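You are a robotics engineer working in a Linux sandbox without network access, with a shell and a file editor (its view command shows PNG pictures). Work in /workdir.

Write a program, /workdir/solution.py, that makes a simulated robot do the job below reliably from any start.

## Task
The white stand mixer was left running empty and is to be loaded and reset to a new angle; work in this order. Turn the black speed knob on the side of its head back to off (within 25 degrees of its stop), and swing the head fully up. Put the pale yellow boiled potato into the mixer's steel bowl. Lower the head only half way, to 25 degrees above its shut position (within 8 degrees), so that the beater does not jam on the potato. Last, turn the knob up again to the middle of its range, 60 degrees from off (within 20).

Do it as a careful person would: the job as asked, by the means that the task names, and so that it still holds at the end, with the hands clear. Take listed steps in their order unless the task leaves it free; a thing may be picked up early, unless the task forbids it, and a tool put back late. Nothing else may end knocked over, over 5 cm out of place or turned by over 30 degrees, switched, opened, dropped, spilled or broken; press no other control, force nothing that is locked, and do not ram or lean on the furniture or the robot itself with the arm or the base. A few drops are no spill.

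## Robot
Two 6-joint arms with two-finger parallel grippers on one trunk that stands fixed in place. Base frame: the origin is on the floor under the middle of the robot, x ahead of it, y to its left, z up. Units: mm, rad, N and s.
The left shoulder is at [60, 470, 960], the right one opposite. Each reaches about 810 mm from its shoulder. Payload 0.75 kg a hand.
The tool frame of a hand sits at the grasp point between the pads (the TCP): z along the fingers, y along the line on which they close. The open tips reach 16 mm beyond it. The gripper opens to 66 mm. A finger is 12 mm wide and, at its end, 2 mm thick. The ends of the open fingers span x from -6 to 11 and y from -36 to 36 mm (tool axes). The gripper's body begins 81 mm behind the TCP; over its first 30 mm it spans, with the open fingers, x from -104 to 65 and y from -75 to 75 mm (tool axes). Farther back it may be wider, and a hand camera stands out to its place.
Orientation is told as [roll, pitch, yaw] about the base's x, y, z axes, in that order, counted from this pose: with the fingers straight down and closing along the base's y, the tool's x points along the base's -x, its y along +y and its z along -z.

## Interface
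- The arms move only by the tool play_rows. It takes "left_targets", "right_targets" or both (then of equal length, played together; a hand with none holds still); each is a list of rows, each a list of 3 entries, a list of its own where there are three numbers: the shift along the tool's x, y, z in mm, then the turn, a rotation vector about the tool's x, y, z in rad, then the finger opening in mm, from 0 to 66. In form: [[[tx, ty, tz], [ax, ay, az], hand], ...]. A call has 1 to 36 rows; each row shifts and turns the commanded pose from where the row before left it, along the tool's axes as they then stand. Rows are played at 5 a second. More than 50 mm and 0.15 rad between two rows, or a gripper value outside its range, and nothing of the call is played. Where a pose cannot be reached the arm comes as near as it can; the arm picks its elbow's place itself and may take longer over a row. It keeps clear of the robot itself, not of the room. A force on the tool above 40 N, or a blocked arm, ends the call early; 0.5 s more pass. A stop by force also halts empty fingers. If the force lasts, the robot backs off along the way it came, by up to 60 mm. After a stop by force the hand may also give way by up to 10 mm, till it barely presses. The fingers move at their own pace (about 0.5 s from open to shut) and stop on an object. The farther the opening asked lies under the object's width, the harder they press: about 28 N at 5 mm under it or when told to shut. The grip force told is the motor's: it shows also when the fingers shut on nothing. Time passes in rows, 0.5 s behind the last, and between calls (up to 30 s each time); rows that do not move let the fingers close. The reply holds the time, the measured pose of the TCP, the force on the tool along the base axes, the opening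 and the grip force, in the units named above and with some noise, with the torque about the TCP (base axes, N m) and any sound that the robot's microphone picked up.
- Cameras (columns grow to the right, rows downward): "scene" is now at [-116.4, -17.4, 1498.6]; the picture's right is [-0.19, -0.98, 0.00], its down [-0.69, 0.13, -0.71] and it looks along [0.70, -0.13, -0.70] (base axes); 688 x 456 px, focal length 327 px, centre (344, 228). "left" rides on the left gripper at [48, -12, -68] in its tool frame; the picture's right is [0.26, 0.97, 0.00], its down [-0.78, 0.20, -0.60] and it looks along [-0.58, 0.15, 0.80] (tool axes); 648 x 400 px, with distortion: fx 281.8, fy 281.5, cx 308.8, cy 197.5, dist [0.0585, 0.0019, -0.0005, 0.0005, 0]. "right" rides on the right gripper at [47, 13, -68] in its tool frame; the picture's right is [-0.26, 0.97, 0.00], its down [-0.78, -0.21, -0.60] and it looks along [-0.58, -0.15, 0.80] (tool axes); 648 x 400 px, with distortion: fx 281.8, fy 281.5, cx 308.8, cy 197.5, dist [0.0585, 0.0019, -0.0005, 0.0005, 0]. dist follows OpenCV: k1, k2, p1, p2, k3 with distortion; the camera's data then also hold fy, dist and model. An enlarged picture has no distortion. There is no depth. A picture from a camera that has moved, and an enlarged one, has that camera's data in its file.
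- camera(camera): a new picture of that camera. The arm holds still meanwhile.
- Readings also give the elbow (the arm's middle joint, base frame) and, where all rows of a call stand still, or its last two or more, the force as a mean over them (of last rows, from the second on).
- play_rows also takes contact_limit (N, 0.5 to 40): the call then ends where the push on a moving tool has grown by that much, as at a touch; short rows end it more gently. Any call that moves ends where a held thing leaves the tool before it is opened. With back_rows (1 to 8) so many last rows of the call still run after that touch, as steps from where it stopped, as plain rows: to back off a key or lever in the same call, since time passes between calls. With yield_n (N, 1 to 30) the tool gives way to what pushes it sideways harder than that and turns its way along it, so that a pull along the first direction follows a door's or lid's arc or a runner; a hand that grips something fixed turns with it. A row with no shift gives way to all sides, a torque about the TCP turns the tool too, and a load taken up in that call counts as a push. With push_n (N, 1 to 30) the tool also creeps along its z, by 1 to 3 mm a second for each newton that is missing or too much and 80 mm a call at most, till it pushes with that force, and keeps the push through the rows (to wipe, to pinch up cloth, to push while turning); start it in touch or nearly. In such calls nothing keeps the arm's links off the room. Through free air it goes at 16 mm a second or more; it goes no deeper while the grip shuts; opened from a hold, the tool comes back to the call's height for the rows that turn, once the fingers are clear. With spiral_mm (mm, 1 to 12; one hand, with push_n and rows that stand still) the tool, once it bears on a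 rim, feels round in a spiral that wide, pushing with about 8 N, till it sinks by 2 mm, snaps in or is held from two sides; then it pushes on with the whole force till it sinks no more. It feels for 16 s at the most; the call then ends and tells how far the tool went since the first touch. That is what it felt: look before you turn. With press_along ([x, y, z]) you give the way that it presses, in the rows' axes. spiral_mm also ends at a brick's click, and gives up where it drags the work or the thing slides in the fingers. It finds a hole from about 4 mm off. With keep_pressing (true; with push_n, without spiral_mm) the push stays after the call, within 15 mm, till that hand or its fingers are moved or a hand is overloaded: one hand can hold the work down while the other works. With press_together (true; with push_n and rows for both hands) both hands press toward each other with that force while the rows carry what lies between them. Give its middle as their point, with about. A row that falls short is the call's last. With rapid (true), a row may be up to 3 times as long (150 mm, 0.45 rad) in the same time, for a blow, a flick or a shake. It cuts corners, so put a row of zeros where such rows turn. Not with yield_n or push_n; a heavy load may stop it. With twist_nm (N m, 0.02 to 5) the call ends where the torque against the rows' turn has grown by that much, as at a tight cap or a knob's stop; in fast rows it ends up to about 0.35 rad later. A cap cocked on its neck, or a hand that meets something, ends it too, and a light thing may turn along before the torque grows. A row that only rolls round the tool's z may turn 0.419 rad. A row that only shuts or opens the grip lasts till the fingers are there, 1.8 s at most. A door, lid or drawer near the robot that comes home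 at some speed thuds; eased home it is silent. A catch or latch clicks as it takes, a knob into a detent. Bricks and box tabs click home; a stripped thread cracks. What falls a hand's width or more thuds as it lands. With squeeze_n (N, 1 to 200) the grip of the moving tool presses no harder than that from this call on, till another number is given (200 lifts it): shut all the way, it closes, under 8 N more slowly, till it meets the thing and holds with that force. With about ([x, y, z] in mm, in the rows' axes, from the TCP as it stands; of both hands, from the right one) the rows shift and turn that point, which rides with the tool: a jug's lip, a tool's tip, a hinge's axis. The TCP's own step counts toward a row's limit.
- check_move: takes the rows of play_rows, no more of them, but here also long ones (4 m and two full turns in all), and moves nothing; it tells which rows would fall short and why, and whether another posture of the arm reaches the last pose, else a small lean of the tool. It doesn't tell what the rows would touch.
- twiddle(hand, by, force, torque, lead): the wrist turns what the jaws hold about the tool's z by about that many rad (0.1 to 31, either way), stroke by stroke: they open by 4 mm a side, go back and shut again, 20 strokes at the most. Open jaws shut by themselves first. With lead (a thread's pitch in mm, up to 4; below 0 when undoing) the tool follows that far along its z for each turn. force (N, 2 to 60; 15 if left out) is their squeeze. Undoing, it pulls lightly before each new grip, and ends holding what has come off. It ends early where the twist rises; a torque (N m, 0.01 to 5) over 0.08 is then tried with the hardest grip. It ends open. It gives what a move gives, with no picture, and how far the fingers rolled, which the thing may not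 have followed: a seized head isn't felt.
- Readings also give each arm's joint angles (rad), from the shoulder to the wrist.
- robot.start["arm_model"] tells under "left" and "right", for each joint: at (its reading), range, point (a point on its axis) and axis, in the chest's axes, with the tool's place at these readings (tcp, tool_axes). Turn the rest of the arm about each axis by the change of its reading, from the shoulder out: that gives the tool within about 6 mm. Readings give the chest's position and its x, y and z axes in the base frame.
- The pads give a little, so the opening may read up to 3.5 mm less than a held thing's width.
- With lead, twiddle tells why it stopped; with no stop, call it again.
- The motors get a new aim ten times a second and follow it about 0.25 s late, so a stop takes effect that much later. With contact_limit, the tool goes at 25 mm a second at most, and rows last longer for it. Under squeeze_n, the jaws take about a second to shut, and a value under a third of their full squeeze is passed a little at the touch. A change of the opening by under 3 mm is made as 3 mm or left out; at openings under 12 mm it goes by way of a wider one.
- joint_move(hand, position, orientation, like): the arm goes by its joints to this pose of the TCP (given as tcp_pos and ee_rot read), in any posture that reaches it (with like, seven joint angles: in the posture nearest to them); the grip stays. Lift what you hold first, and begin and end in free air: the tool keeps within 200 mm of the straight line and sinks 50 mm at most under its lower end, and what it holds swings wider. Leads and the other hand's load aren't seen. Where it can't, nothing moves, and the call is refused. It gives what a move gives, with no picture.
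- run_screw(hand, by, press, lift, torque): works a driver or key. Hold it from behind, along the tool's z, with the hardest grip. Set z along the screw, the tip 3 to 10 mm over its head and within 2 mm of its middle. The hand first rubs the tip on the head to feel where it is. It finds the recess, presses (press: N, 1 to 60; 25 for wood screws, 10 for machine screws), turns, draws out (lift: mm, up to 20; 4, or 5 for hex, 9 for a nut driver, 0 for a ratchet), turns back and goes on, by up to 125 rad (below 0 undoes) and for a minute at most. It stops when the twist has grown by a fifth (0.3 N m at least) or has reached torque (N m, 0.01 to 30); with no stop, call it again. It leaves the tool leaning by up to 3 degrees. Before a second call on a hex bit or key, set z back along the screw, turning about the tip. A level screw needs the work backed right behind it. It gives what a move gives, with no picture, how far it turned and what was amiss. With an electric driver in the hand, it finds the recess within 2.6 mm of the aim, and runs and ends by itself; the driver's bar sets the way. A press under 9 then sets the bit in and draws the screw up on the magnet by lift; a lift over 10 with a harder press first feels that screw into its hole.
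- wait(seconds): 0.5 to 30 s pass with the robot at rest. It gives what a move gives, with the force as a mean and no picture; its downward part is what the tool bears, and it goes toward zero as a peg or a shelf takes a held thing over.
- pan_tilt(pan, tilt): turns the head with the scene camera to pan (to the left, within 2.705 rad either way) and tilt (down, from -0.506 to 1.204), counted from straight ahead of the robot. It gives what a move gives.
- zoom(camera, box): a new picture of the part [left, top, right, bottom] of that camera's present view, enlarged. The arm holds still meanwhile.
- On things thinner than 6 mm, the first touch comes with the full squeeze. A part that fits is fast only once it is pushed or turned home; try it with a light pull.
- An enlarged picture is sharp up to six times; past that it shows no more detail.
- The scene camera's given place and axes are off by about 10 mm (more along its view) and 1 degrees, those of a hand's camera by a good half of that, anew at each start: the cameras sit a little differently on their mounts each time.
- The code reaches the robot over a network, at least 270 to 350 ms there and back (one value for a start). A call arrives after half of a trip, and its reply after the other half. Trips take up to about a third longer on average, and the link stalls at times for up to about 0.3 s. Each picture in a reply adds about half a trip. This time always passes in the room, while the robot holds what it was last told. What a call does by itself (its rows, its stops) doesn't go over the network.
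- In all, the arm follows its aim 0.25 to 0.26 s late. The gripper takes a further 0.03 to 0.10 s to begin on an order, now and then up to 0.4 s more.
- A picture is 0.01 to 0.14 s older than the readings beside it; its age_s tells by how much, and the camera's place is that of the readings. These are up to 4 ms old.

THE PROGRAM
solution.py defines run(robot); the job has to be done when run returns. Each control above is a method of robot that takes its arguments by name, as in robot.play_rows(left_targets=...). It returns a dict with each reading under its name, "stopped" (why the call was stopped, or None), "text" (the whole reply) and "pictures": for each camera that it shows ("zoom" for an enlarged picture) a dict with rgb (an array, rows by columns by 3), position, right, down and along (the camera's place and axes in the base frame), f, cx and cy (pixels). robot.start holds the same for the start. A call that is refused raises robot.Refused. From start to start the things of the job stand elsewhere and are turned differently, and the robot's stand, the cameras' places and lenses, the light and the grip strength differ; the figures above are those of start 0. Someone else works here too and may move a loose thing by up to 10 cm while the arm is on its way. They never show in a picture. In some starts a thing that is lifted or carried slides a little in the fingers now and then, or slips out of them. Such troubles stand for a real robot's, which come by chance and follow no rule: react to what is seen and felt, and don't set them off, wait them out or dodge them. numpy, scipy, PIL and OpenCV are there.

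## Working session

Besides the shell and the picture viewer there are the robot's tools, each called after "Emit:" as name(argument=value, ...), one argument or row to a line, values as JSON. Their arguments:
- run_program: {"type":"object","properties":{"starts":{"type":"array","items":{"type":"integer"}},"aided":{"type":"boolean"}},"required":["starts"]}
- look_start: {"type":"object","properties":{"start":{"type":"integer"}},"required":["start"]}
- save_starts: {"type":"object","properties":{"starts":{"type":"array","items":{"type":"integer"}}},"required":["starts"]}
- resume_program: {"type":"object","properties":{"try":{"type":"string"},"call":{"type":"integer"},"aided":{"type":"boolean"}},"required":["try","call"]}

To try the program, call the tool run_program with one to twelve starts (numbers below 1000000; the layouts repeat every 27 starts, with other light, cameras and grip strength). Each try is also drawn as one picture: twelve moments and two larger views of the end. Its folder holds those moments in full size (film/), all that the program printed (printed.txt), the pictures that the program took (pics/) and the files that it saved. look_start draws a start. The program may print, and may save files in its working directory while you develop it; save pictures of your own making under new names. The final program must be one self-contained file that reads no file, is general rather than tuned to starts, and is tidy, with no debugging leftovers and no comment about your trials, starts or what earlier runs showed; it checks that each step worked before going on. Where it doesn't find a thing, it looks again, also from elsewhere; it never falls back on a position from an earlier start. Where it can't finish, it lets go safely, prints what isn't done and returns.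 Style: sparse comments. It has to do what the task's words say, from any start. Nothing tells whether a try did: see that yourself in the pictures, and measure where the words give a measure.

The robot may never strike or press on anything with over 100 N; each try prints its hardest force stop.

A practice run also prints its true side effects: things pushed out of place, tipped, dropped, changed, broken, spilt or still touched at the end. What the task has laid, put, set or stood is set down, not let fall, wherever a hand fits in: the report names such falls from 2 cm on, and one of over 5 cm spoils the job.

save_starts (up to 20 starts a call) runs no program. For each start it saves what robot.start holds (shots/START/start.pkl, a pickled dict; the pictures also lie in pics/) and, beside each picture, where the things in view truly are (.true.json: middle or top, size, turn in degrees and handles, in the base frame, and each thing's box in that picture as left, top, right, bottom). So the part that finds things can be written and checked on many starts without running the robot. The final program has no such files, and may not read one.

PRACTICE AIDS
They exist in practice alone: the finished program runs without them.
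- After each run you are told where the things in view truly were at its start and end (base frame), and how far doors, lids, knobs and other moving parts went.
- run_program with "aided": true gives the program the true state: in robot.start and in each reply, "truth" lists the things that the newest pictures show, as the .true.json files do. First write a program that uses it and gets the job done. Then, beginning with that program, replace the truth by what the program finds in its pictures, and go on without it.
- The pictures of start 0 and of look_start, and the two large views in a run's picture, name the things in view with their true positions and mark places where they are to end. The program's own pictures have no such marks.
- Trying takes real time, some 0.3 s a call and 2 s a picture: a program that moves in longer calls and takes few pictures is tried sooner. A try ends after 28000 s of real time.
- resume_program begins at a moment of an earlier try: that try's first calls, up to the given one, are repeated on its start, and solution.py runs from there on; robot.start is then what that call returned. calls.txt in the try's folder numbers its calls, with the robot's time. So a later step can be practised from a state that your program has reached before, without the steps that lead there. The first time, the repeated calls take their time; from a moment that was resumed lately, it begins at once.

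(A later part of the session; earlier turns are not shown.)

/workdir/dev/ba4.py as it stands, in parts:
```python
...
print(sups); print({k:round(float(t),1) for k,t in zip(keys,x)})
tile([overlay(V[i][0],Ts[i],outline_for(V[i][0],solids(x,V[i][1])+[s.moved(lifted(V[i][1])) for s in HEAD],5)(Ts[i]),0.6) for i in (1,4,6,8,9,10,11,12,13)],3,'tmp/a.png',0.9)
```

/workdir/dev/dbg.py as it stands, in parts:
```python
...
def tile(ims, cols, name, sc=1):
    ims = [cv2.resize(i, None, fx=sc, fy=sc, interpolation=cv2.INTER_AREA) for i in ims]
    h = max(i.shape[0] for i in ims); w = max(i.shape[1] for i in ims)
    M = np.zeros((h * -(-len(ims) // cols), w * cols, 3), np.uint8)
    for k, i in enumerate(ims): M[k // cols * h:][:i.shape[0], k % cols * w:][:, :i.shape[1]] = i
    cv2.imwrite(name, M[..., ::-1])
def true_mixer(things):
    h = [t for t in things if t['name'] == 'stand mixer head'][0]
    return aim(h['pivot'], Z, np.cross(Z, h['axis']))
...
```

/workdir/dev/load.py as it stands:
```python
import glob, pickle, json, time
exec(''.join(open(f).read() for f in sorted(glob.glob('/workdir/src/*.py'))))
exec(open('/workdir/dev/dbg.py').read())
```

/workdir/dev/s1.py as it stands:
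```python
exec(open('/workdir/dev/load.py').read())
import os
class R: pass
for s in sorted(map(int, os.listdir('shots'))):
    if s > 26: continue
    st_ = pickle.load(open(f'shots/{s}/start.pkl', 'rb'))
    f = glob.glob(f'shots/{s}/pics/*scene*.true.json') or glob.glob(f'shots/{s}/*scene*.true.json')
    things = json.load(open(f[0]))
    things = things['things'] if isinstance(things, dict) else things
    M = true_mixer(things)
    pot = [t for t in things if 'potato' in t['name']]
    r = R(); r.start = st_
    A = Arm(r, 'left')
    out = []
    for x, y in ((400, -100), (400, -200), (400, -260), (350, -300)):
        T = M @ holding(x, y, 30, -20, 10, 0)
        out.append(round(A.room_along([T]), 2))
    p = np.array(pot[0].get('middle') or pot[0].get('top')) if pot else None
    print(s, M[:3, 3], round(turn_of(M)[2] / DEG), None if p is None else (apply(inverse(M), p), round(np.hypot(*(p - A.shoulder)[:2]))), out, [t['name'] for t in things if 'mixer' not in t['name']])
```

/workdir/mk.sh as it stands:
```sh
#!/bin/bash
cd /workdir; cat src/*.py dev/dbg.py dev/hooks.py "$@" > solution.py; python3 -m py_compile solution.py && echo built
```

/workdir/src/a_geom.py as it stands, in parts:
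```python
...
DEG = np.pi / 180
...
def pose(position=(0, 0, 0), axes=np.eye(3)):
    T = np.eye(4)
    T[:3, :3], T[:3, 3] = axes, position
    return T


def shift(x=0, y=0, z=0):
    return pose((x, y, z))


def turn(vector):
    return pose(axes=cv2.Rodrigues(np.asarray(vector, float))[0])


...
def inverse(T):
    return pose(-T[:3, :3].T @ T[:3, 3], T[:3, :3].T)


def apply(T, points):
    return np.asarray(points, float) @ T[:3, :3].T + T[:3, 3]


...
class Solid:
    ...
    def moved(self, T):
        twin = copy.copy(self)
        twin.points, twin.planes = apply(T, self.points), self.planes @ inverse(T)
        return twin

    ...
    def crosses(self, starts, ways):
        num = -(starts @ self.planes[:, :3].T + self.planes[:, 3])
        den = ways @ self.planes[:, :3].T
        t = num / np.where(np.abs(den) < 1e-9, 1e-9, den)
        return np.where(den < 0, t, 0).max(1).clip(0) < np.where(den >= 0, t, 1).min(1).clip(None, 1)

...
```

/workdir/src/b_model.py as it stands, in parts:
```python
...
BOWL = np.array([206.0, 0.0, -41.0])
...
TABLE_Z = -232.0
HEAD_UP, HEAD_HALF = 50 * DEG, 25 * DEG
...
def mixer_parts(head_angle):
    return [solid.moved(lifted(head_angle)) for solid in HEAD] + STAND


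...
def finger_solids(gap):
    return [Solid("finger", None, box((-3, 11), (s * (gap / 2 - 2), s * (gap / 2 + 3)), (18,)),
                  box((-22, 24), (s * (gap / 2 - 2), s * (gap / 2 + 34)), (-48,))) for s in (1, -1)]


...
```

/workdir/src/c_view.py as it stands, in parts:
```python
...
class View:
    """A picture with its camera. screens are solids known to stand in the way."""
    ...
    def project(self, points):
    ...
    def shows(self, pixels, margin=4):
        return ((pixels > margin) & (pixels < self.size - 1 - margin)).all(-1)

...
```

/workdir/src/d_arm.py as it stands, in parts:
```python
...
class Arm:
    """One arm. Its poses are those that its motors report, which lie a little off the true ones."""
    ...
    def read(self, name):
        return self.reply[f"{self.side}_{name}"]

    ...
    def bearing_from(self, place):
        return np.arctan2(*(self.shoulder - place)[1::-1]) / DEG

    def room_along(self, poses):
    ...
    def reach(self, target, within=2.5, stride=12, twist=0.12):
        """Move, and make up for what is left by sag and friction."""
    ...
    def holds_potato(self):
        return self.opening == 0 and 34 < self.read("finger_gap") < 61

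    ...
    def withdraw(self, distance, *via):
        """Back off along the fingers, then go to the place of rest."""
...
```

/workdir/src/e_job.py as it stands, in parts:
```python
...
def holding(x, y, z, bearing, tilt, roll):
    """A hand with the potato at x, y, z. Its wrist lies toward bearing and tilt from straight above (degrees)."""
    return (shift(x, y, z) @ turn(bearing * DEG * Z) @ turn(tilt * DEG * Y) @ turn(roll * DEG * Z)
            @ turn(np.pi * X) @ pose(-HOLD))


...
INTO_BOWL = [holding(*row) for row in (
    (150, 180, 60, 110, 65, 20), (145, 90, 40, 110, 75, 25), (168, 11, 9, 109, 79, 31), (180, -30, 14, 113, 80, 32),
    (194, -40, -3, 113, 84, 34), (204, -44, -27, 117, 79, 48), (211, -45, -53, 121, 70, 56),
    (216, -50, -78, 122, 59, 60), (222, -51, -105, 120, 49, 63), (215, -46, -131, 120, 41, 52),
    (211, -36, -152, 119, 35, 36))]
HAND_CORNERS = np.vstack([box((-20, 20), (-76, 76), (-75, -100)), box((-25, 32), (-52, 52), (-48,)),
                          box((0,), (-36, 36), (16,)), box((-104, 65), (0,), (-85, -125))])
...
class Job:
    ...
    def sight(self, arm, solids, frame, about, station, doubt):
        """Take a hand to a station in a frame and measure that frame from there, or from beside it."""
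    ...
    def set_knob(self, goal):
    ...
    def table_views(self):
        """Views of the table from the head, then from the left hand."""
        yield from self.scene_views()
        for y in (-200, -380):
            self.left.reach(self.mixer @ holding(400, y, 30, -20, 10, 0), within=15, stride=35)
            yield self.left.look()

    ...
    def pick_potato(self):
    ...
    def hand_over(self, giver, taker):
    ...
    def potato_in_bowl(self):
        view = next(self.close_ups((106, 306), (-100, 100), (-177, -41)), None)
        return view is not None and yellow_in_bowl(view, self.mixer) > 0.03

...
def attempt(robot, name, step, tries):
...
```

```bash
cd /workdir && python3 - <<'EOF'
import json,glob
f=glob.glob('shots/0/**/*scene*.true.json',recursive=True)[0]
t=json.load(open(f)); t=t['things'] if isinstance(t,dict) else t
for x in t: print({k:v for k,v in x.items()})
EOF
```

```text
{'name': 'stand mixer speed dial', 'centre': [574.0, -196.0, 1048.0], 'handles': [[575.0, -195.0, 1048.0]], 'moves': 'turns', 'axis': [0.71, 0.71, 0.0], 'pivot': [582.0, -188.0, 1048.0], 'now': 60.0, 'shut_open': [0.0, 120.0], 'box': [360, 144, 375, 159]}
{'name': 'stand mixer head', 'centre': [574.0, -92.0, 1046.0], 'handles': [[448.0, 33.0, 1048.0]], 'moves': 'turns', 'axis': [0.71, 0.71, 0.0], 'pivot': [661.0, -180.0, 992.0], 'now': -0.0, 'shut_open': [0.0, 50.0], 'box': [264, 106, 379, 214]}
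{'name': 'boiled potato', 'centre': [687.0, 229.0, 781.0], 'size': [50.0, 57.0, 43.0], 'yaw': -178.0, 'tilt': 0, 'foot_top_z': [760.0, 803.0], 'box': [215, 213, 234, 227]}
{'name': 'mixer bowl', 'centre': [503.0, -48.0, 876.0], 'size': [237.0, 200.0, 150.0], 'yaw': -135.0, 'tilt': 0, 'foot_top_z': [800.0, 951.0], 'handles': [[424.0, -127.0, 900.0]], 'box': [268, 189, 353, 257]}
```

```bash
cd /workdir && sed -i "s/pot\[0\].get('middle') or pot\[0\].get('top')/pot[0]['centre']/" dev/s1.py && python3 dev/s1.py
```

```text
0 [ 661. -180.  992.] 135 (array([ 270.82, -307.59, -211.  ]), 672) [np.float64(0.76), np.float64(0.68), np.float64(0.5), -1.0] ['boiled potato']
1 [ 626. -145.  992.] 135 (array([ 255.27, -284.96, -211.  ]), 632) [np.float64(0.84), np.float64(0.77), np.float64(0.71), np.float64(0.27)] ['boiled potato']
2 [ 626. -216.  992.] 135 (array([ 284.96, -219.91, -211.  ]), 615) [np.float64(0.78), np.float64(0.73), np.float64(0.67), -1.0] ['boiled potato']
3 [ 590. -110.  992.] 135 (array([ 275.77, -305.47, -211.  ]), 576) [np.float64(0.89), np.float64(0.83), np.float64(0.78), np.float64(0.64)] ['boiled potato']
4 [ 626. -145.  992.] 135 (array([ 236.17, -326.68, -211.  ]), 666) [np.float64(0.84), np.float64(0.77), np.float64(0.71), np.float64(0.27)] ['boiled potato']
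5 [ 626. -216.  992.] 135 (array([ 222.03, -345.07, -211.  ]), 712) [np.float64(0.78), np.float64(0.73), np.float64(0.67), -1.0] ['boiled potato']
6 [ 626. -216.  992.] 135 (array([ 215.67, -294.86, -211.  ]), 702) [np.float64(0.78), np.float64(0.73), np.float64(0.67), -1.0] ['boiled potato']
7 [ 626. -216.  992.] 135 (array([ 265.17, -350.02, -211.  ]), 674) [np.float64(0.78), np.float64(0.73), np.float64(0.67), -1.0] ['boiled potato']
8 [ 626. -216.  992.] 135 (array([ 286.38, -325.98, -211.  ]), 646) [np.float64(0.78), np.float64(0.73), np.float64(0.67), -1.0] ['boiled potato']
9 [ 626. -216.  992.] 135 (array([ 259.51, -341.53, -211.  ]), 676) [np.float64(0.78), np.float64(0.73), np.float64(0.67), -1.0] ['boiled potato']
10 [ 590. -180.  992.] 135 (array([ 284.96, -248.19, -211.  ]), 573) [np.float64(0.86), np.float64(0.81), np.float64(0.77), np.float64(0.55)] ['boiled potato']
11 [ 626. -216.  992.] 135 (array([ 281.43, -281.43, -211.  ]), 635) [np.float64(0.78), np.float64(0.73), np.float64(0.67), -1.0] ['boiled potato']
12 [ 626. -216.  992.] 135 (array([ 260.22, -304.06, -211.  ]), 662) [np.float64(0.78), np.float64(0.73), np.float64(0.67), -1.0] ['boiled potato']
13 [ 626. -216.  992.] 135 (array([ 294.86, -323.15, -211.  ]), 637) [np.float64(0.78), np.float64(0.73), np.float64(0.67), -1.0] ['boiled potato']
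14 [ 626. -145.  992.] 135 (array([ 255.27, -344.36, -211.  ]), 657) [np.float64(0.84), np.float64(0.77), np.float64(0.71), np.float64(0.27)] ['boiled potato']
15 [ 626. -145.  992.] 135 (array([ 294.86, -304.76, -211.  ]), 604) [np.float64(0.84), np.float64(0.77), np.float64(0.71), np.float64(0.27)] ['boiled potato']
16 [ 590. -180.  992.] 135 (array([ 273.65, -314.66, -211.  ]), 606) [np.float64(0.86), np.float64(0.81), np.float64(0.77), np.float64(0.54)] ['boiled potato']
17 [ 626. -216.  992.] 135 (array([ 295.57, -193.75, -211.  ]), 600) [np.float64(0.78), np.float64(0.73), np.float64(0.67), -1.0] ['boiled potato']
18 [ 626. -216.  992.] 135 (array([ 231.22, -333.05, -211.  ]), 699) [np.float64(0.78), np.float64(0.73), np.float64(0.67), -1.0] ['boiled potato']
19 [ 626. -145.  992.] 135 (array([ 267.99, -283.55, -211.  ]), 619) [np.float64(0.84), np.float64(0.77), np.float64(0.71), np.float64(0.27)] ['boiled potato']
20 [ 626. -216.  992.] 135 (array([ 277.89, -333.05, -211.  ]), 656) [np.float64(0.78), np.float64(0.73), np.float64(0.67), -1.0] ['boiled potato']
21 [ 590. -180.  992.] 135 (array([ 296.98, -301.23, -211.  ]), 579) [np.float64(0.86), np.float64(0.81), np.float64(0.77), np.float64(0.55)] ['boiled potato']
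22 [ 661. -180.  992.] 135 (array([ 252.44, -277.89, -211.  ]), 677) [np.float64(0.76), np.float64(0.68), np.float64(0.5), -1.0] ['boiled potato']
23 [ 626. -216.  992.] 135 (array([ 268.7 , -301.23, -211.  ]), 653) [np.float64(0.78), np.float64(0.73), np.float64(0.67), -1.0] ['boiled potato']
24 [ 626. -145.  992.] 135 (array([ 219.2 , -267.29, -211.  ]), 658) [np.float64(0.84), np.float64(0.77), np.float64(0.71), np.float64(0.27)] ['boiled potato']
25 [ 626. -216.  992.] 135 (array([ 285.67, -346.48, -211.  ]), 654) [np.float64(0.78), np.float64(0.73), np.float64(0.67), -1.0] ['boiled potato']
26 [ 590. -180.  992.] 135 (array([ 254.56, -264.46, -211.  ]), 607) [np.float64(0.86), np.float64(0.82), np.float64(0.77), np.float64(0.55)] ['boiled potato']
```

```bash
cd /workdir && cat > dev/s2.py <<'EOF'
exec(open('/workdir/dev/load.py').read())
class R: pass
st_ = pickle.load(open('shots/5/start.pkl', 'rb')); r = R(); r.start = st_
A = Arm(r, 'left')
M = pose((626, -216, 992)) @ turn(135 * DEG * Z)
for d in (600, 700, 740, 760, 780, 800, 820, 840):
    p = A.shoulder * (1, 1, 0) + (d * np.cos(-0.4), d * np.sin(-0.4), 781)
    b = A.bearing_from(p)
    out = []
    for tilt in (20, 30, 40, 50, 60, 70):
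        g = holding(*p, b, tilt, 0)
        out.append(round(A.room_along([g @ shift(30, 0, -100), g, shift(z=70) @ g]), 2))
    print(d, np.array(out), 'overview', np.array([A.room_along([holding(*p, b, t, 0) @ shift(100, 0, -170)]) for t in (15, 25, 35)]), 'lowest corner', np.array([apply(holding(*p, b, t, 0), HAND_CORNERS)[:, 2].min() - 760 for t in (40, 50, 60, 70)]))
# coverage of the hand stations
pic = st_['pictures']['left']
for x, y, bearing, tilt in ((400, -200, -20, 10), (400, -120, -20, 10), (400, -260, -20, 10), (400, -260, 0, 10), (400, -260, -40, 10)):
    T = M @ holding(x, y, 30, bearing, tilt, 0)
    v = View(pic, T @ A.mount)
    print((x, y, bearing, tilt), 'eye', apply(inverse(M), v.eye), A.room_along([T]))
    for yy in range(-500, 101, 50):
        print('%5d' % yy, ''.join('#' if v.shows(v.project(apply(M, (xx, yy, -211))), 20) and not any(s.moved(T).crosses(v.eye[None], (apply(M, (xx, yy, -211)) - v.eye)[None])[0] for s in finger_solids(66)) else '.' for xx in range(0, 601, 25)))
EOF
python3 dev/s2.py
```

```text
600 [0.37 0.42 0.08 0.   0.29 0.39] overview [0.91 0.55 0.15] lowest corner [15.27 16.87 12.81 -6.14]
700 [-1.   -1.    0.15  0.    0.02  0.18] overview [0.64 0.7  0.31] lowest corner [15.27 16.87 12.81 -6.14]
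740 [-1.   -1.   -1.    0.03  0.04  0.05] overview [0.46 0.66 0.38] lowest corner [15.27 16.87 12.81 -6.14]
760 [-1. -1. -1. -1. -1. -1.] overview [0.32 0.59 0.43] lowest corner [15.27 16.87 12.81 -6.14]
780 [-1. -1. -1. -1. -1. -1.] overview [-1.    0.51  0.48] lowest corner [15.27 16.87 12.81 -6.14]
800 [-1. -1. -1. -1. -1. -1.] overview [-1.    0.42  0.53] lowest corner [15.27 16.87 12.81 -6.14]
820 [-1. -1. -1. -1. -1. -1.] overview [-1.    0.31  0.49] lowest corner [15.27 16.87 12.81 -6.14]
840 [-1. -1. -1. -1. -1. -1.] overview [-1.   -0.02  0.41] lowest corner [15.27 16.87 12.81 -6.14]
(400, -200, -20, 10) eye [ 451.51 -203.92   91.95] 0.7296463523545997
 -500 .....######..............
 -450 ......########...........
 -400 ........######...........
 -350 .........######..........
 -300 ###############..........
 -250 ###############..........
 -200 ###############..........
 -150 ################.........
 -100 ################.........
  -50 ##########...###.........
    0 #######......###.........
   50 ####..........##.........
  100 ##............#..........
(400, -120, -20, 10) eye [ 451.51 -123.92   91.95] 0.7770761669647228
 -500 ...###...................
 -450 .....####................
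 -400 ......#######............
 -350 .......#######...........
 -300 ........#######..........
 -250 ##.......######..........
 -200 ###############..........
 -150 ###############..........
 -100 ###############..........
  -50 ################.........
    0 ################.........
   50 #########....###.........
  100 ######.......###.........
(400, -260, -20, 10) eye [ 451.51 -263.92   91.95] 0.6672193646439726
 -500 .......#######...........
 -450 ........######...........
 -400 .........######..........
 -350 ###############..........
 -300 ###############..........
 -250 ###############..........
 -200 ################.........
 -150 ################.........
 -100 ##########...###.........
  -50 #######......###.........
    0 ####..........##.........
   50 #.............#..........
  100 .........................
(400, -260, 0, 10) eye [ 449.75 -246.06   91.95] 0.7162843004412538
 -500 #####......#######.......
 -450 ########...######........
 -400 #################........
 -350 ################.........
 -300 ################.........
 -250 ###############..........
 -200 ###############..........
 -150 #####......###...........
 -100 ...........##............
  -50 ..........###............
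    0 ..........##.............
   50 .........................
  100 .........................
(400, -260, -40, 10) eye [ 447.07 -281.3    91.95] 0.5887441280460304
 -500 #######..................
 -450 ..#########..............
 -400 ....########.............
 -350 ......#######............
 -300 ........######...........
 -250 ###############..........
 -200 ################.........
 -150 #################........
 -100 ##############.###.......
  -50 ############....###......
    0 ###########......###.....
   50 #########.........#......
  100 ########.................
```

```bash
cd /workdir && for d in runs/02[145]_*; do if grep -q "not where" $d/full.txt 2>/dev/null; then echo $d; grep -E "potato|choose" $d/full.txt | head -8 | cut -c1-170; fi; done
```

```text
runs/021_start109
 #9 potato (array([638.8, 248.3, 778.7]), array([ 54.5, 207.6,  -4.2]), 151)
 #10 potato (array([647.3, 236.7, 778.5]), array([  8.5, -11.6,  -0.3]), 56)
== choose_grasp t 123.6 peak F 25 (np.float64(158.33589898157462), 30, 0) gaps 66.0 65.8
 #11 potato (array([645.8, 234.1, 779.5]), array([-1.5, -2.6,  1.1]), 58)
 #12 potato None
Could not put the potato into the bowl: the potato is not where it was
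 #13 potato (array([697.3, 229.4, 777.5]), array([113. , 188.7,  -5.4]), 89)
 #14 potato (array([698. , 215.8, 778.6]), array([  0.7, -13.6,   1.2]), 51)
runs/021_start111
 #9 potato (array([623.5, 317.4, 775.4]), array([ 58. , 241.8,   1.1]), 100)
 #10 potato (array([608.4, 300.6, 775.3]), array([-15.1, -16.7,  -0.1]), 86)
== choose_grasp t 118.3 peak F 27 (np.float64(162.84573668846357), 30, 0) gaps 65.9 65.9
 #11 potato None
Could not put the potato into the bowl: the potato is not where it was
 #12 potato (array([591.3, 230.8, 770.6]), array([ 25.7, 155.3,  -3.7]), 97)
 #13 potato (array([572.8, 213.8, 773.7]), array([-18.5, -17. ,   3.1]), 84)
== choose_grasp t 133.8 peak F 15 (np.float64(138.46189220055578), 30, 0) gaps 65.9 65.9
runs/024_start115
 #6 potato (array([700.8, 234.2, 756.1]), array([114. , 266. ,  -2.2]), 96)
 #7 potato (array([683.4, 225.2, 763.6]), array([-17.4,  -9. ,   7.5]), 66)
== choose_grasp t 93.3 peak F 19 (np.float64(143.54992679139988), 50, 0) gaps 66.1 66.1
 #8 potato None
Trying to put the potato into the bowl: the potato is not where it was
 #9 potato (array([699.5, 233.4, 757. ]), array([112.7, 265.2,  -1.3]), -84)
 #10 potato (array([683.3, 224.7, 762.7]), array([-16.3,  -8.8,   5.7]), 63)
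== choose_grasp t 111.4 peak F 17 (np.float64(143.5034652821573), 50, 0) gaps 66.1 66.1
runs/024_start116
 #9 potato (array([678.2, 230.5, 748.9]), array([ 67.6, 262.4,  -3.6]), 84)
 #10 potato (array([653.4, 220.5, 776. ]), array([-24.8,  -9.9,  27.1]), 95)
== choose_grasp t 127.2 peak F 18 (np.float64(172.18076826518455), 40, 0) gaps 65.8 65.8
 #11 potato None
Trying to put the potato into the bowl: the potato is not where it was
 #12 potato (array([633.6, 149.8, 746.9]), array([ 23. , 181.7,  -5.5]), 83)
 #13 potato (array([606.6, 140.5, 777.6]), array([-27. ,  -9.3,  30.7]), -88)
== choose_grasp t 144.1 peak F 17 (np.float64(148.89881917130595), 30, 0) gaps 65.8 65.8
runs/024_start119
 #9 potato (array([644.4, 202.8, 774.9]), array([ 43.9, 229.9,  -2.6]), -56)
 #10 potato (array([633. , 182. , 780.1]), array([-11.4, -20.8,   5.2]), 0)
== choose_grasp t 122.1 peak F 21 (np.float64(138.32441692120128), 40, 0) gaps 65.6 65.6
 #11 potato None
Trying to put the potato into the bowl: the potato is not where it was
 #12 potato (array([604.3, 132.7, 775.7]), array([  3.8, 159.8,  -1.9]), 119)
 #13 potato (array([590. , 114. , 785.3]), array([-14.3, -18.7,   9.7]), 9)
== choose_grasp t 138.7 peak F 19 (np.float64(131.1252550427755), 30, 0) gaps 65.6 65.6
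runs/025_start115
 #6 potato (array([697.9, 231.6, 758.7]), array([ 97.4, 263.7,  -0.5]), 81)
 #7 potato (array([683.5, 226. , 763. ]), array([-14.4,  -5.6,   4.3]), 66)
== choose_grasp t 91.0 peak F 21 (np.float64(143.6154828708198), 50, 0) gaps 66.1 65.8
 #8 potato None
Trying to put the potato into the bowl: the potato is not where it was
 #9 potato (array([696.9, 231.6, 759.1]), array([ 96.5, 263.7,  -0.1]), -77)
 #10 potato (array([683.9, 224.8, 763.1]), array([-13. ,  -6.7,   4. ]), 65)
== choose_grasp t 107.9 peak F 17 (np.float64(143.53590380641893), 50, 0) gaps 66.1 65.8
runs/025_start144
 #6 potato (array([670.9, 238.8, 751.6]), array([ 97.4, 259.4,  -3.6]), 134)
 #7 potato None
Trying to put the potato into the bowl: the potato is not where it was
 #8 potato (array([670.3, 239. , 751.5]), array([ 96.8, 259.5,  -3.7]), 135)
 #9 potato (array([698.8, 193.1, 778.7]), array([ 28.5, -45.9,  27.2]), 138)
== choose_grasp t 105.2 peak F 19 (np.float64(171.55218450785623), 50, 0) gaps 66.0 66.0
 #10 potato None
Trying to put the potato into the bowl: the potato is not where it was
runs/025_start145
 #6 potato (array([541.7, 198.2, 783.8]), array([  4.1, 200.2,   5.6]), 58)
 #7 potato (array([565.5, 195.1, 778.6]), array([23.8, -3.1, -5.2]), 49)
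== choose_grasp t 86.0 peak F 18 (np.float64(151.45633263625365), 30, 0) gaps 65.9 65.7
 #8 potato (array([559.6, 188.9, 779.4]), array([-5.9, -6.3,  0.7]), 47)
 #9 potato None
Trying to put the potato into the bowl: the potato is not where it was
 #10 potato (array([518.4, 126.2, 785.4]), array([-19.1, 128.2,   7.2]), 56)
 #11 potato (array([545.8, 120. , 776.3]), array([27.3, -6.2, -9.1]), 50)
runs/025_start146
 #6 potato (array([648.2, 164. , 782.7]), array([ 40.5, 223.6,  -6.6]), -56)
 #7 potato (array([628.5, 180.6, 782.7]), array([-19.6,  16.6,   0.1]), -8)
== choose_grasp t 92.2 peak F 21 (np.float64(153.0213660511799), 30, 0) gaps 66.0 65.7
 #8 potato None
Trying to put the potato into the bowl: the potato is not where it was
 #9 potato (array([601.6,  88.7, 783.4]), array([ -6. , 148.3,  -5.8]), 115)
 #10 potato (array([582.9, 105.1, 783.9]), array([-18.7,  16.5,   0.6]), 5)
== choose_grasp t 109.3 peak F 21 (np.float64(130.09319308406066), 30, 0) gaps 66.0 65.7
```

```bash
cd /workdir && cut -c1-200 runs/025_start144/full.txt; grep -n "potato" runs/025_start115/full.txt | cut -c1-160
```

```text
 search 0.92 [ 615.4 -195.6  965.4]
 #0 locate sup 0.81 [-24.2  13.6  35.7] [ 1.9 -3.  -3.9]
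 #1 locate sup 0.65 [ 3.2 -4.9  0.1] [-1.8 -0.4  0.1]
 fin [59.   5.9]
 grip right 30.6 24.0 t 23.5
  .. right t 27.4 None ['heard: click'] F [-11.1  -7.4   1.2] q [0.27, 0.15, 0.0, 2.12, -0.69, -0.82, 0.53] 
 #2 locate sup 0.82 [-1.5  3.4 -0.8] [-0.3  1.2  1.9]
 fin [0.  6.5]
== set_knob t 37.2 peak F 16  gaps 66.0 65.6
 #3 locate sup 0.77 [-32.3   7.6  25.5] [-1.5 -1.9 -3.6]
 #4 locate sup 0.66 [ 2.4 -3.9  1.9] [ 0.2 -0.2 -0.4]
 grip right 10.9 24.0 t 53.0
== swing t 74.1 peak F 41  gaps 66.0 10.9
 swing right 2.5/4.5/-20,1,6 10.5/3.5/-16,-2,-1 17.6/3.4/-16,-3,0 24.7/3.3/-16,-6,-1 32.2/2.8/-14,-8,1 40.2/1.8/-11,-15,3 45.6/0.9/-10,-19,14 48.0/0.4/-9,-20,16 48.2/1.3/-19,-23,28 48.1/0.7/-11,-18,6
 #5 head sup 0.80 angle 51.2 [ 0.7  1.6  0.3  0.   0.  -0.2]
 #6 potato (array([670.9, 238.8, 751.6]), array([ 97.4, 259.4,  -3.6]), 134)
 #7 potato None
Trying to put the potato into the bowl: the potato is not where it was
 #8 potato (array([670.3, 239. , 751.5]), array([ 96.8, 259.5,  -3.7]), 135)
 #9 potato (array([698.8, 193.1, 778.7]), array([ 28.5, -45.9,  27.2]), 138)
== choose_grasp t 105.2 peak F 19 (np.float64(171.55218450785623), 50, 0) gaps 66.0 66.0
 #10 potato None
Trying to put the potato into the bowl: the potato is not where it was
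 #11 potato (array([674.4, 181.6, 749.8]), array([100.9, 202.1,  -5.4]), -28)
 #12 potato (array([687.1, 140. , 790.5]), array([ 12.6, -41.5,  40.6]), -2)
== choose_grasp t 123.7 peak F 17 (np.float64(137.23251018519784), 50, 0) gaps 66.0 66.0
 #13 potato (array([685.9, 169.2, 790.7]), array([-1.2, 29.2,  0.2]), 8)
 #14 potato (array([684.2, 171.6, 789.5]), array([-1.7,  2.4, -1.1]), -23)
 #15 potato (array([688.4, 166.4, 787.5]), array([ 4.2, -5.2, -2.1]), -50)
 grip left 52.5 2.9 t 140.2
== pick_potato t 150.1 peak F 22  gaps 52.2 66.0
 #16 potato (array([263. ,   2. , 993.1]), array([10. , -3.7,  8.3]), 53)
 #17 potato (array([261.2,   1.3, 989.5]), array([-1.8, -0.7, -3.6]), 50)
 #18 potato (array([259.6,   2.3, 986.5]), array([-1.6,  1. , -3. ]), 58)
 grip right 44.4 4.4 t 171.1
== hand_over t 180.3 peak F 15  gaps 66.0 44.4
 #19 locate sup 0.93 [-21.4   6.1  35.1] [-0.1 -3.  -1.2]
 #20 track [-2.   2.  -2.6] [-0.2  0.3 -0.3]
 #21 track [ 1.8 -2.5  1.7] [ 0.  -0.2 -0.2]
 #22 track [0.6 0.3 1.2] [-0.1  0.3  0. ]
 #23 track [-0.  -0.   0.8] [0.1 0.  0. ]
 #24 track [0.6 0.3 1. ] [-0.  -0.2  0. ]
 #25 track [0.1 0.7 0.9] [ 0.2 -0.1  0. ]
== put_in_bowl t 244.8 peak F 23 False gaps 66.0 57.0
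== potato_in_bowl t 246.1 peak F 5 True gaps 66.0 66.0
 #28 locate sup 0.80 [ 1.7 10.7 21.8] [-2.1 -2.  -1.3]
 #29 locate sup 0.69 [ 1.5 -4.9  2.3] [ 0.1 -0.1 -1. ]
 grip right 10.9 24.3 t 264.5
== swing t 276.5 peak F 21  gaps 66.0 10.9
 swing right 45.7/-1.5/9,0,-14 38.0/-0.8/7,3,-1 31.2/0.1/6,4,-2 27.5/1.0/7,3,3 25.5/1.9/7,3,2 25.4/2.0/8,4,3
 #30 head sup 0.67 angle 24.4 [-5.4 -1.9 -4.   0.   0.  -0.8]
 #31 locate sup 0.79 [-2.6 12.6 43.9] [-1.5 -2.1 -0.4]
 #32 locate sup 0.75 [ 3.2  0.1 -1.7] [ 1.1 -0.6  0.6]
 fin [-2.   5.3]
 grip right 30.3 24.2 t 299.0
  .. right t 302.9 None ['heard: click'] F [-10.   -3.2   1. ] q [0.17, 0.17, 0.0, 2.03, -0.89, -0.86, 2.19] 
 #33 locate sup 0.65 [ 0.9 -1.8 -0.2] [-0.4  1.6 -1.5]
 fin [60.   8.6]
== set_knob t 313.6 peak F 18  gaps 66.0 66.0
 #34 head sup 0.66 angle 23.7 [ 0.4  0.3  0.4  0.   0.  -0.1]
Done.
16: #6 potato (array([697.9, 231.6, 758.7]), array([ 97.4, 263.7,  -0.5]), 81)
17: #7 potato (array([683.5, 226. , 763. ]), array([-14.4,  -5.6,   4.3]), 66)
19: #8 potato None
20:Trying to put the potato into the bowl: the potato is not where it was
21: #9 potato (array([696.9, 231.6, 759.1]), array([ 96.5, 263.7,  -0.1]), -77)
22: #10 potato (array([683.9, 224.8, 763.1]), array([-13. ,  -6.7,   4. ]), 65)
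24: #11 potato (array([686.2, 186.6, 778.8]), array([  2.3, -38.3,  15.7]), 55)
25: #12 potato (array([686.6, 188.7, 777.5]), array([ 0.4,  2.1, -1.3]), 64)
26: #13 potato (array([684.6, 195.9, 775.4]), array([-2. ,  7.2, -2. ]), 65)
28:== pick_potato t 136.1 peak F 22  gaps 46.5 65.8
29: #14 potato (array([ 306.2,   -0. , 1015.7]), array([25.8,  2.2, 24.9]), -19)
30: #15 potato (array([ 300.6,  -10.3, 1012.5]), array([ -5.6, -10.2,  -3.2]), 18)
31: #16 potato (array([ 297.9,  -10.5, 1007.7]), array([-2.8, -0.2, -4.8]), 17)
32: #17 potato (array([ 298.5,   -9.6, 1006.5]), array([ 0.6,  0.9, -1.2]), -166)
43:== potato_in_bowl t 231.0 peak F 7 True gaps 65.8 66.1
```

```bash
cd /workdir && cat > dev/s3.py <<'EOF'
exec(open('/workdir/dev/load.py').read())
ims = []
for s in (0, 3, 5, 10):
    st_ = pickle.load(open(f'shots/{s}/start.pkl', 'rb'))
    v = View(st_['pictures']['scene'])
    f = glob.glob(f'shots/{s}/**/*scene*.true.json', recursive=True)
    things = json.load(open(f[0])); things = things['things'] if isinstance(things, dict) else things
    M = true_mixer(things)
    im = v.rgb.copy()
    for x in range(200, 1001, 100):
        for y in range(-700, 701, 100):
            u = v.project((x, y, 760)).astype(int); cv2.circle(im, tuple(u.tolist()), 1, (255, 0, 0), -1)
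            if y == 500: cv2.putText(im, str(x), tuple(u.tolist()), 0, 0.35, (255, 0, 0))
    for p in [(400, -150), (400, 0), (400, 100), (150, 180), (145, 90)]:
        u = v.project(apply(M, (*p, TABLE_Z))).astype(int); cv2.circle(im, tuple(u.tolist()), 4, (0, 255, 0), -1)
    ims.append(im)
tile(ims, 2, 'tmp/a.png')
EOF
python3 dev/s3.py
```

```text
(no output)
```

View /workdir/tmp/a.png

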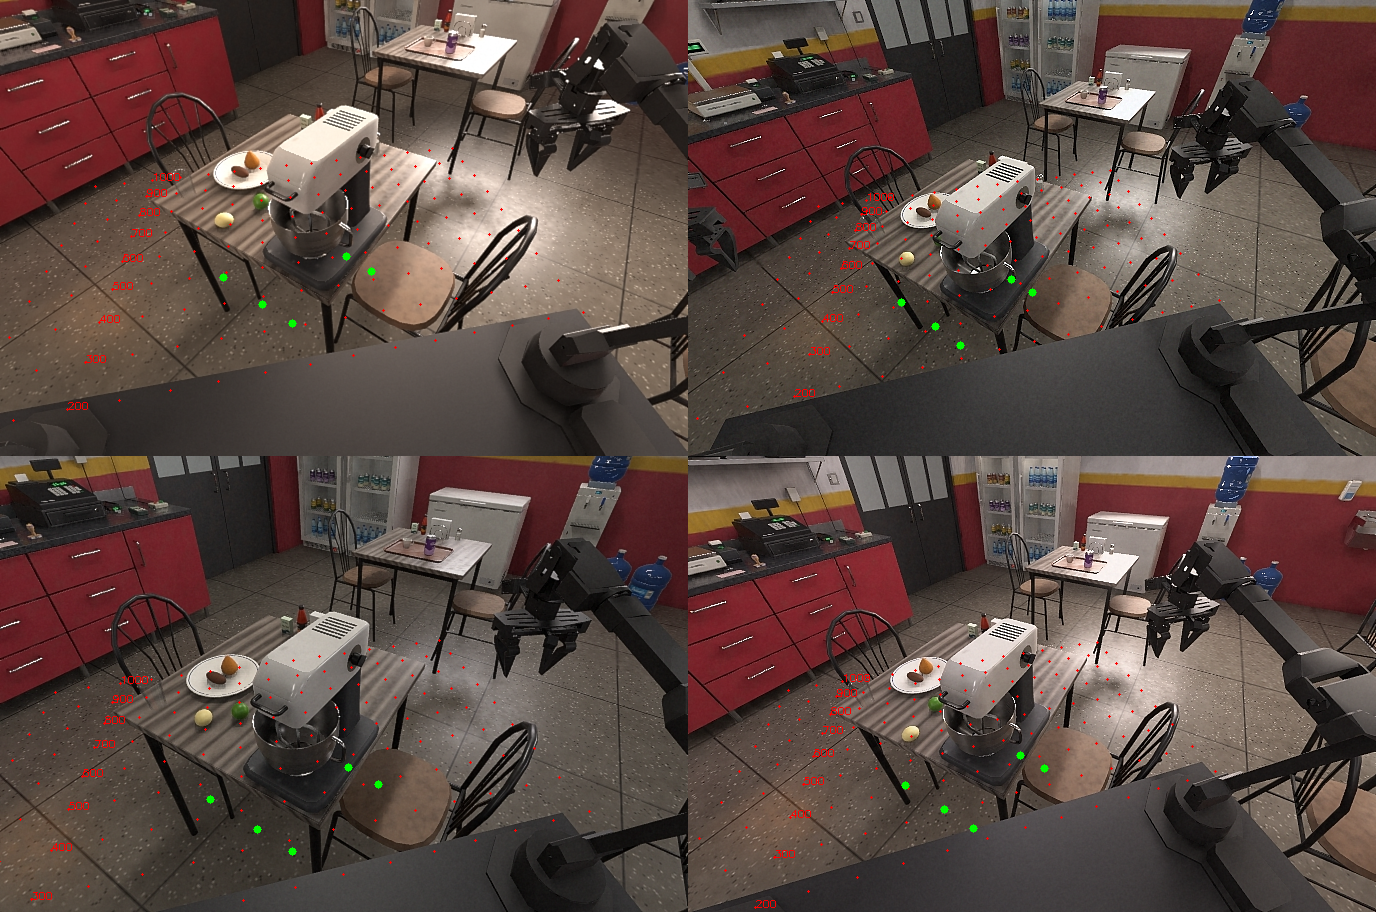

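```bash
cd /workdir && python3 - <<'EOF'
p='src/e_job.py'; s=open(p).read()
s=s.replace('''        for y in (-200, -380):
            self.left.reach(self.mixer @ holding(400, y, 30, -20, 10, 0), within=15, stride=35)
''','''        for y, bearing in ((-200, -20), (-260, 0)):
            self.left.reach(self.mixer @ holding(400, y, 30, bearing, 10, 0), within=15, stride=35)
''')
open(p,'w').write(s)
EOF
cat > dev/x1.py <<'EOF'
def MAIN(robot):
    job = Job(robot)
    for name, step, n in [("find", job.find_mixer, 2), ("ready", job.get_ready, 2), ("off", lambda: job.set_knob(0), 3), ("up", job.raise_head, 3)]:
        assert attempt(robot, name, step, n)
    # hand views only
    sv = job.scene_views
    job.scene_views = lambda: iter(())
    def f():
        if not job.left.holds_potato(): job.pick_potato()
        job.hand_over(job.left, job.right)
    print(attempt(robot, 'pick', f, 4))
    job.scene_views = sv
    job.sight(job.right, mixer_parts(HEAD_UP), job.mixer, BOWL, INTO_BOWL[0], 55)
    job.right.withdraw(40)
    print('in bowl', job.potato_in_bowl())
    print('back', attempt(robot, "put the potato back", job.put_potato_back, 3))
EOF
./mk.sh dev/x1.py
```

```text
built
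```

Emit:
run_program(
  starts=[0,3,5],
)

```text
start 0: the program ran to its end; ended at 251 s after 113 calls; force stops 1, the hardest at 40 N; side effects: none; picture: runs/026_start0/film.png
truly, at the start (base frame, mm): stand mixer speed dial middle [574.0, -196.0, 1048.0], turned to 60.0 degrees (shut 0.0, open 120.0); stand mixer head middle [574.0, -92.0, 1046.0], turned to -0.0 degrees (shut 0.0, open 50.0); boiled potato middle [687.0, 229.0, 781.0], turned -178.0 degrees; mixer bowl middle [503.0, -48.0, 876.0], turned -135.0 degrees
truly, at the end (base frame, mm): stand mixer speed dial middle [617.0, -239.0, 1066.0], turned to 0.0 degrees (shut 0.0, open 120.0); stand mixer head middle [634.0, -153.0, 1122.0], turned to 50.0 degrees (shut 0.0, open 50.0); boiled potato middle [685.0, 233.0, 781.0], turned -178.0 degrees; mixer bowl middle [503.0, -48.0, 876.0], turned -135.0 degrees; stand mixer beater middle [514.0, -33.0, 1084.0], turned to 11261.9 degrees (shut 0.0, open 180.0); stand mixer middle [566.0, -85.0, 872.0], turned -135.0 degrees
truly, parts that move: stand mixer speed dial turns from 0 (shut) to 120 (open) degrees: 60 at the start, -0 to 60.3 on the way, 0 at the end; stand mixer head turns from 0 (shut) to 50 (open) degrees: -0 at the start, -0 to 50 on the way, 50 at the end; stand mixer beater turns from 0 (shut) to 180 (open) degrees: 6642.6 at the start, 6642.6 to 11261.9 on the way, 11261.9 at the end
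  !! right t 106.5 stopped in row 3 (right hand): the force on the tool passed its limit at 40 N (the readings
True
in bowl False
back True

start 3: the program ran to its end; ended at 258 s after 113 calls; force stops 1, the hardest at 40 N; side effects: none; picture: runs/026_start3/film.png
truly, at the start (base frame, mm): stand mixer speed dial middle [504.0, -126.0, 1048.0], turned to 60.0 degrees (shut 0.0, open 120.0); stand mixer head middle [503.0, -22.0, 1046.0], turned to -0.0 degrees (shut 0.0, open 50.0); boiled potato middle [611.0, 301.0, 781.0], turned 102.0 degrees; mixer bowl middle [433.0, 22.0, 876.0], turned -135.0 degrees
truly, at the end (base frame, mm): stand mixer speed dial middle [547.0, -169.0, 1066.0], turned to 0.0 degrees (shut 0.0, open 120.0); stand mixer head middle [563.0, -82.0, 1122.0], turned to 50.0 degrees (shut 0.0, open 50.0); boiled potato middle [610.0, 301.0, 781.0], turned 101.0 degrees; mixer bowl middle [433.0, 22.0, 876.0], turned -135.0 degrees; stand mixer beater middle [443.0, 38.0, 1084.0], turned to 11031.5 degrees (shut 0.0, open 180.0); stand mixer middle [495.0, -14.0, 872.0], turned -135.0 degrees
truly, parts that move: stand mixer speed dial turns from 0 (shut) to 120 (open) degrees: 60 at the start, -0 to 60 on the way, 0 at the end; stand mixer head turns from 0 (shut) to 50 (open) degrees: -0 at the start, -0 to 50 on the way, 50 at the end; stand mixer beater turns from 0 (shut) to 180 (open) degrees: 6210.6 at the start, 6210.6 to 11031.5 on the way, 11031.5 at the end
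  !! right t 112.1 stopped in row 3 (right hand): the force on the tool passed its limit at 40 N (the readings
True
in bowl False
back True

start 5: the program ran to its end; ended at 247 s after 110 calls; force stops 0; side effects: none; picture: runs/026_start5/film.png
truly, at the start (base frame, mm): stand mixer speed dial middle [539.0, -232.0, 1048.0], turned to 60.0 degrees (shut 0.0, open 120.0); stand mixer head middle [538.0, -128.0, 1046.0], turned to -0.0 degrees (shut 0.0, open 50.0); boiled potato middle [713.0, 185.0, 781.0], turned -102.0 degrees; mixer bowl middle [468.0, -84.0, 876.0], turned -135.0 degrees
truly, at the end (base frame, mm): stand mixer speed dial middle [582.0, -275.0, 1066.0], turned to 0.0 degrees (shut 0.0, open 120.0); stand mixer head middle [599.0, -188.0, 1122.0], turned to 50.0 degrees (shut 0.0, open 50.0); boiled potato middle [710.0, 183.0, 781.0], turned -102.0 degrees; mixer bowl middle [468.0, -84.0, 876.0], turned -135.0 degrees; stand mixer beater middle [478.0, -68.0, 1084.0], turned to 11225.9 degrees (shut 0.0, open 180.0); stand mixer middle [530.0, -120.0, 872.0], turned -135.0 degrees
truly, parts that move: stand mixer speed dial turns from 0 (shut) to 120 (open) degrees: 60 at the start, -0 to 60 on the way, 0 at the end; stand mixer head turns from 0 (shut) to 50 (open) degrees: -0 at the start, -0 to 50 on the way, 50 at the end; stand mixer beater turns from 0 (shut) to 180 (open) degrees: 6711 at the start, 6711 to 11225.9 on the way, 11225.9 at the end
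True
in bowl False
back True
```

```bash
cd /workdir && for d in runs/025_* runs/026_*; do echo "$d $(grep -c '!!' $d/full.txt) $(grep 'head sup' $d/full.txt | cut -d' ' -f7 | tr '\n' ' ')"; grep "swing right" $d/full.txt | head -1 | tr ' ' '\n' | tail -6 | tr '\n' ' '; echo; grep '!!' $d/full.txt | cut -c1-260; done
```

```text
runs/025_start115 0 50.1 24.8 24.2 
32.0/3.0/-13,-8,-3 39.6/2.4/-13,-8,-3 45.6/1.1/-8,-16,7 47.9/0.7/-12,-19,13 48.1/1.7/-18,-18,18 48.1/0.8/4,6,-26 
runs/025_start123 1 22.7 48.5 27.2 26.6 
right 26.8/2.8/-14,-6,14 34.4/2.2/-12,-12,13 42.2/1.4/-11,-14,8 47.6/-0.4/-10,-17,6 50.1/-1.8/2,9,-10 
  !! right t 103.8 stopped in row 5 (right hand): the force on the tool passed its limit at 40 N (the readings are from after the stop); the commanded pose is now the measured one [] F [5.6 8.5 8.5] q [0.9, 0.37, 0.0, 0.86, 2.44, -0.77, -0.23] time: 103.8|left
runs/025_start124 1 49.3 23.4 22.6 
32.1/2.9/-14,-13,0 39.9/2.1/-13,-15,2 45.7/0.8/-10,-22,7 49.1/-0.7/-8,-23,3 49.7/-0.2/-13,-30,13 49.8/0.8/-0,-7,5 
  !! right t 71.3 stopped in row 1 (right hand): the force on the tool passed its limit at 40 N (the readings are from after the stop); the commanded pose is now the measured one [] F [-1.8 -5.7 -5.9] q [0.94, 0.13, 0.0, 1.21, 2.31, -0.79, 0.01] time: 71.3|lef
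runs/025_start140 4 23.6 50.4 23.6 23.8 23.1 
42.7/1.4/-11,-11,8 47.2/0.1/-6,-13,20 49.3/-0.7/-8,-12,19 49.6/0.1/-9,-4,15 49.6/1.2/-8,-0,10 49.7/0.6/2,9,-20 
  !! left t 250.7 None [] F [-7.2  6.5 -0.4] q [0.62, 0.98, 0.0, 0.25, 0.0, 1.74, 0.14] time: 250.7|left_tcp_pos: [545.9, 119.0, 983.4]|left_ee_rot: [-0.03, -0.174, -0.482]|left_ft_force: [-7.2, 6.5, -0.4]|left_wrist_torque: [-0.27, -0.25, 0.04]|left_finger_ga
  !! left t 253.5 None [] F [ 0.6 -0.8 -1.5] q [0.62, 0.99, 0.0, 0.22, 0.0, 1.75, 0.13] time: 253.5|left_tcp_pos: [546.1, 118.9, 985.4]|left_ee_rot: [-0.028, -0.178, -0.487]|left_ft_force: [0.6, -0.8, -1.5]|left_wrist_torque: [-0.24, -0.36, 0.02]|left_finger_g
  !! left t 274.6 None [] F [-14.4   2.8  -2.7] q [0.19, 0.9, 0.0, 0.28, 0.15, 1.85, -0.87] time: 274.6|left_tcp_pos: [613.7, 332.9, 1020.6]|left_ee_rot: [0.002, -0.183, -1.117]|left_ft_force: [-14.4, 2.8, -2.7]|left_wrist_torque: [0.0, -0.37, 0.1]|left_finger
  !! left t 278.0 None [] F [-6.8  1.8  0.8] q [0.19, 0.9, 0.0, 0.23, 0.15, 1.89, -0.87] time: 278.0|left_tcp_pos: [611.5, 333.8, 1030.1]|left_ee_rot: [0.011, -0.185, -1.124]|left_ft_force: [-6.8, 1.8, 0.8]|left_wrist_torque: [-0.18, -0.39, -0.02]|left_finger_
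runs/025_start141 1 49.2 23.7 22.9 
22.9/5.1/-16,-2,1 29.9/5.1/-15,-3,1 37.2/4.8/-13,-8,1 44.0/3.8/-10,-12,11 45.8/4.6/-17,-18,22 45.8/6.5/5,11,-9 
  !! right t 69.8 stopped in row 5 (right hand): the force on the tool passed its limit at 40 N (the readings are from after the stop); the commanded pose is now the measured one [] F [ 4.7  7.5 12. ] q [0.76, 0.12, 0.0, 1.2, 2.61, -0.78, -0.21] time: 69.8|lef
runs/025_start142 0 49.1 25.2 24.6 
31.1/3.9/-15,-5,-6 38.5/3.5/-13,-11,-3 44.5/2.6/-11,-11,4 47.9/1.7/-12,-16,9 48.1/2.6/-16,-14,13 48.1/1.5/4,8,-26 
runs/025_start143 0 50.4 24.7 24.1 
45.4/0.9/-10,-20,6 48.1/0.3/-8,-20,15 50.2/-0.7/-7,-21,16 51.5/-0.9/-9,-24,21 51.7/0.0/-15,-25,27 51.7/0.0/-14,-24,25 
runs/025_start144 0 51.2 24.4 23.7 
32.2/2.8/-14,-8,1 40.2/1.8/-11,-15,3 45.6/0.9/-10,-19,14 48.0/0.4/-9,-20,16 48.2/1.3/-19,-23,28 48.1/0.7/-11,-18,6 
runs/025_start145 0 50.1 24.8 24.2 
32.9/2.1/-14,-8,-4 40.8/1.2/-10,-4,-12 46.3/-0.1/-9,-10,-6 48.9/-1.1/-10,-20,1 49.1/-0.2/-15,-24,8 49.1/-0.1/-15,-23,7 
runs/025_start146 0 49.4 25.8 25.1 
47.0/3.4/-11,-21,6 49.2/2.6/-10,-23,2 50.6/2.2/-7,-15,11 51.9/2.0/-8,-22,19 52.1/2.9/-13,-19,20 52.1/1.9/3,9,-26 
runs/025_start147 1 49.5 23.8 23.2 
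31.5/3.5/-14,-6,-2 39.3/2.7/-11,-12,-1 45.7/1.2/-9,-19,15 48.8/-0.0/-9,-20,16 49.3/0.6/-15,-24,23 49.4/1.6/4,10,-9 
  !! right t 70.7 stopped in row 3 (right hand): the force on the tool passed its limit at 40 N (the readings are from after the stop); the commanded pose is now the measured one [] F [ 4.9  7.5 10.7] q [0.77, 0.13, 0.0, 1.17, 2.61, -0.72, -0.39] time: 70.7|le
runs/025_start148 1 49.3 24.7 24.1 
32.0/3.0/-14,-10,-2 39.5/2.5/-13,-12,0 45.4/1.3/-10,-21,-1 48.4/0.4/-9,-21,14 48.9/1.0/-15,-25,24 48.9/2.1/1,-2,2 
  !! right t 74.2 stopped in row 3 (right hand): the force on the tool passed its limit at 40 N (the readings are from after the stop); the commanded pose is now the measured one [] F [-0.1 -2.8 -0.8] q [0.79, 0.11, 0.0, 1.2, 2.57, -0.74, -0.33] time: 74.2|lef
runs/026_start0 1 24.6 49.0 
29.6/2.1/-13,-3,12 37.1/1.6/-11,-8,11 43.3/1.1/-10,-12,28 47.3/0.1/-7,-8,15 48.4/0.2/-11,-14,26 48.4/1.3/-1,-1,2 
  !! right t 106.5 stopped in row 3 (right hand): the force on the tool passed its limit at 40 N (the readings are from after the stop); the commanded pose is now the measured one [] F [-1.7 -1.6 -0.9] q [0.8, 0.33, 0.0, 0.91, 2.55, -0.81, -0.3] time: 106.5|le
runs/026_start3 1 23.2 49.4 
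26.7/3.5/-14,-5,8 34.1/3.1/-13,-7,8 41.5/2.7/-12,-10,8 47.4/0.6/-7,-11,-1 49.1/0.0/-9,-16,5 49.1/1.1/3,16,-17 
  !! right t 112.1 stopped in row 3 (right hand): the force on the tool passed its limit at 40 N (the readings are from after the stop); the commanded pose is now the measured one [] F [ 8.9 15.4 15. ] q [1.0, 0.41, 0.0, 0.78, 2.41, -0.93, -0.18] time: 112.1|l
runs/026_start5 0 24.7 50.6 
36.9/1.9/-11,-4,9 43.9/0.8/-10,-15,14 47.7/-0.3/-7,-10,18 49.2/-0.7/-7,-13,21 49.5/0.1/-12,-12,23 49.5/0.0/-11,-10,22 
```

```bash
cd /workdir && python3 - <<'EOF'
import glob,re,numpy as np
H=[];L=[];S=[]
for f in sorted(glob.glob('runs/02[1456]_*/full.txt')):
    t=open(f).read()
    H+=[(float(a),float(b),f[5:17]) for a,b in re.findall(r'head sup (\S+) angle (\S+)',t)]
    L+=[(float(a),f[5:17],n) for n,a in re.findall(r'#(\d+) locate sup (\S+)',t)]
    S+=[(float(a),f[5:17]) for a in re.findall(r'search (\S+)',t)]
print(len(H),sorted(H)[:14]); print(len(L),sorted(L)[:14]); print(len(S),sorted(S)[:8])
for lo,hi in((-5,15),(15,35),(35,60)):
    x=[h[0] for h in H if lo<h[1]<hi]
    if x: print(lo,hi,len(x),np.percentile(x,[0,10,50,100]))
EOF
cat > dev/s4.py <<'EOF'
exec(open('/workdir/dev/load.py').read())
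import os
class R: pass
out = []
for s in sorted(map(int, os.listdir('shots'))):
    r = R(); r.start = pickle.load(open(f'shots/{s}/start.pkl', 'rb'))
    out += [(round(Arm(r, side).mount_support, 2), s, side) for side in ('left', 'right')]
print(sorted(out)[:12], np.median([o[0] for o in out]))
EOF
python3 dev/s4.py
```

```text
112 [(0.53, 30.0, '021_start108'), (0.56, 29.7, '021_start108'), (0.59, 23.6, '025_start140'), (0.6, 23.1, '021_start112'), (0.61, 23.6, '021_start108'), (0.61, 23.7, '021_start112'), (0.62, 23.1, '025_start140'), (0.62, 23.4, '021_start109'), (0.62, 23.4, '024_start129'), (0.62, 24.2, '025_start145'), (0.64, 22.7, '025_start123'), (0.64, 23.7, '024_start122'), (0.64, 24.4, '021_start111'), (0.64, 24.4, '024_start122')]
416 [(0.53, '024_start114', '4'), (0.56, '026_start3/f', '7'), (0.57, '024_start114', '3'), (0.57, '024_start126', '23'), (0.59, '021_start100', '25'), (0.59, '021_start111', '7'), (0.59, '021_start112', '8'), (0.59, '024_start114', '24'), (0.59, '024_start124', '4'), (0.59, '024_start126', '4'), (0.59, '025_start143', '23'), (0.6, '021_start106', '1'), (0.6, '021_start108', '9'), (0.6, '024_start124', '23')]
37 [(0.87, '024_start126'), (0.88, '021_start103'), (0.88, '024_start129'), (0.88, '025_start142'), (0.88, '025_start146'), (0.89, '021_start105'), (0.89, '021_start111'), (0.89, '021_start112')]
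15 35 74 [0.53 0.62 0.71 0.78]
35 60 38 [0.78  0.8   0.825 0.86 ]
[(0.91, 24, 'right'), (0.92, 16, 'right'), (0.92, 33, 'left'), (0.94, 18, 'left'), (0.94, 18, 'right'), (0.96, 0, 'right'), (0.96, 24, 'left'), (0.96, 25, 'right'), (0.97, 2, 'left'), (0.97, 7, 'right'), (0.97, 8, 'left'), (0.97, 10, 'left')] 0.99
```

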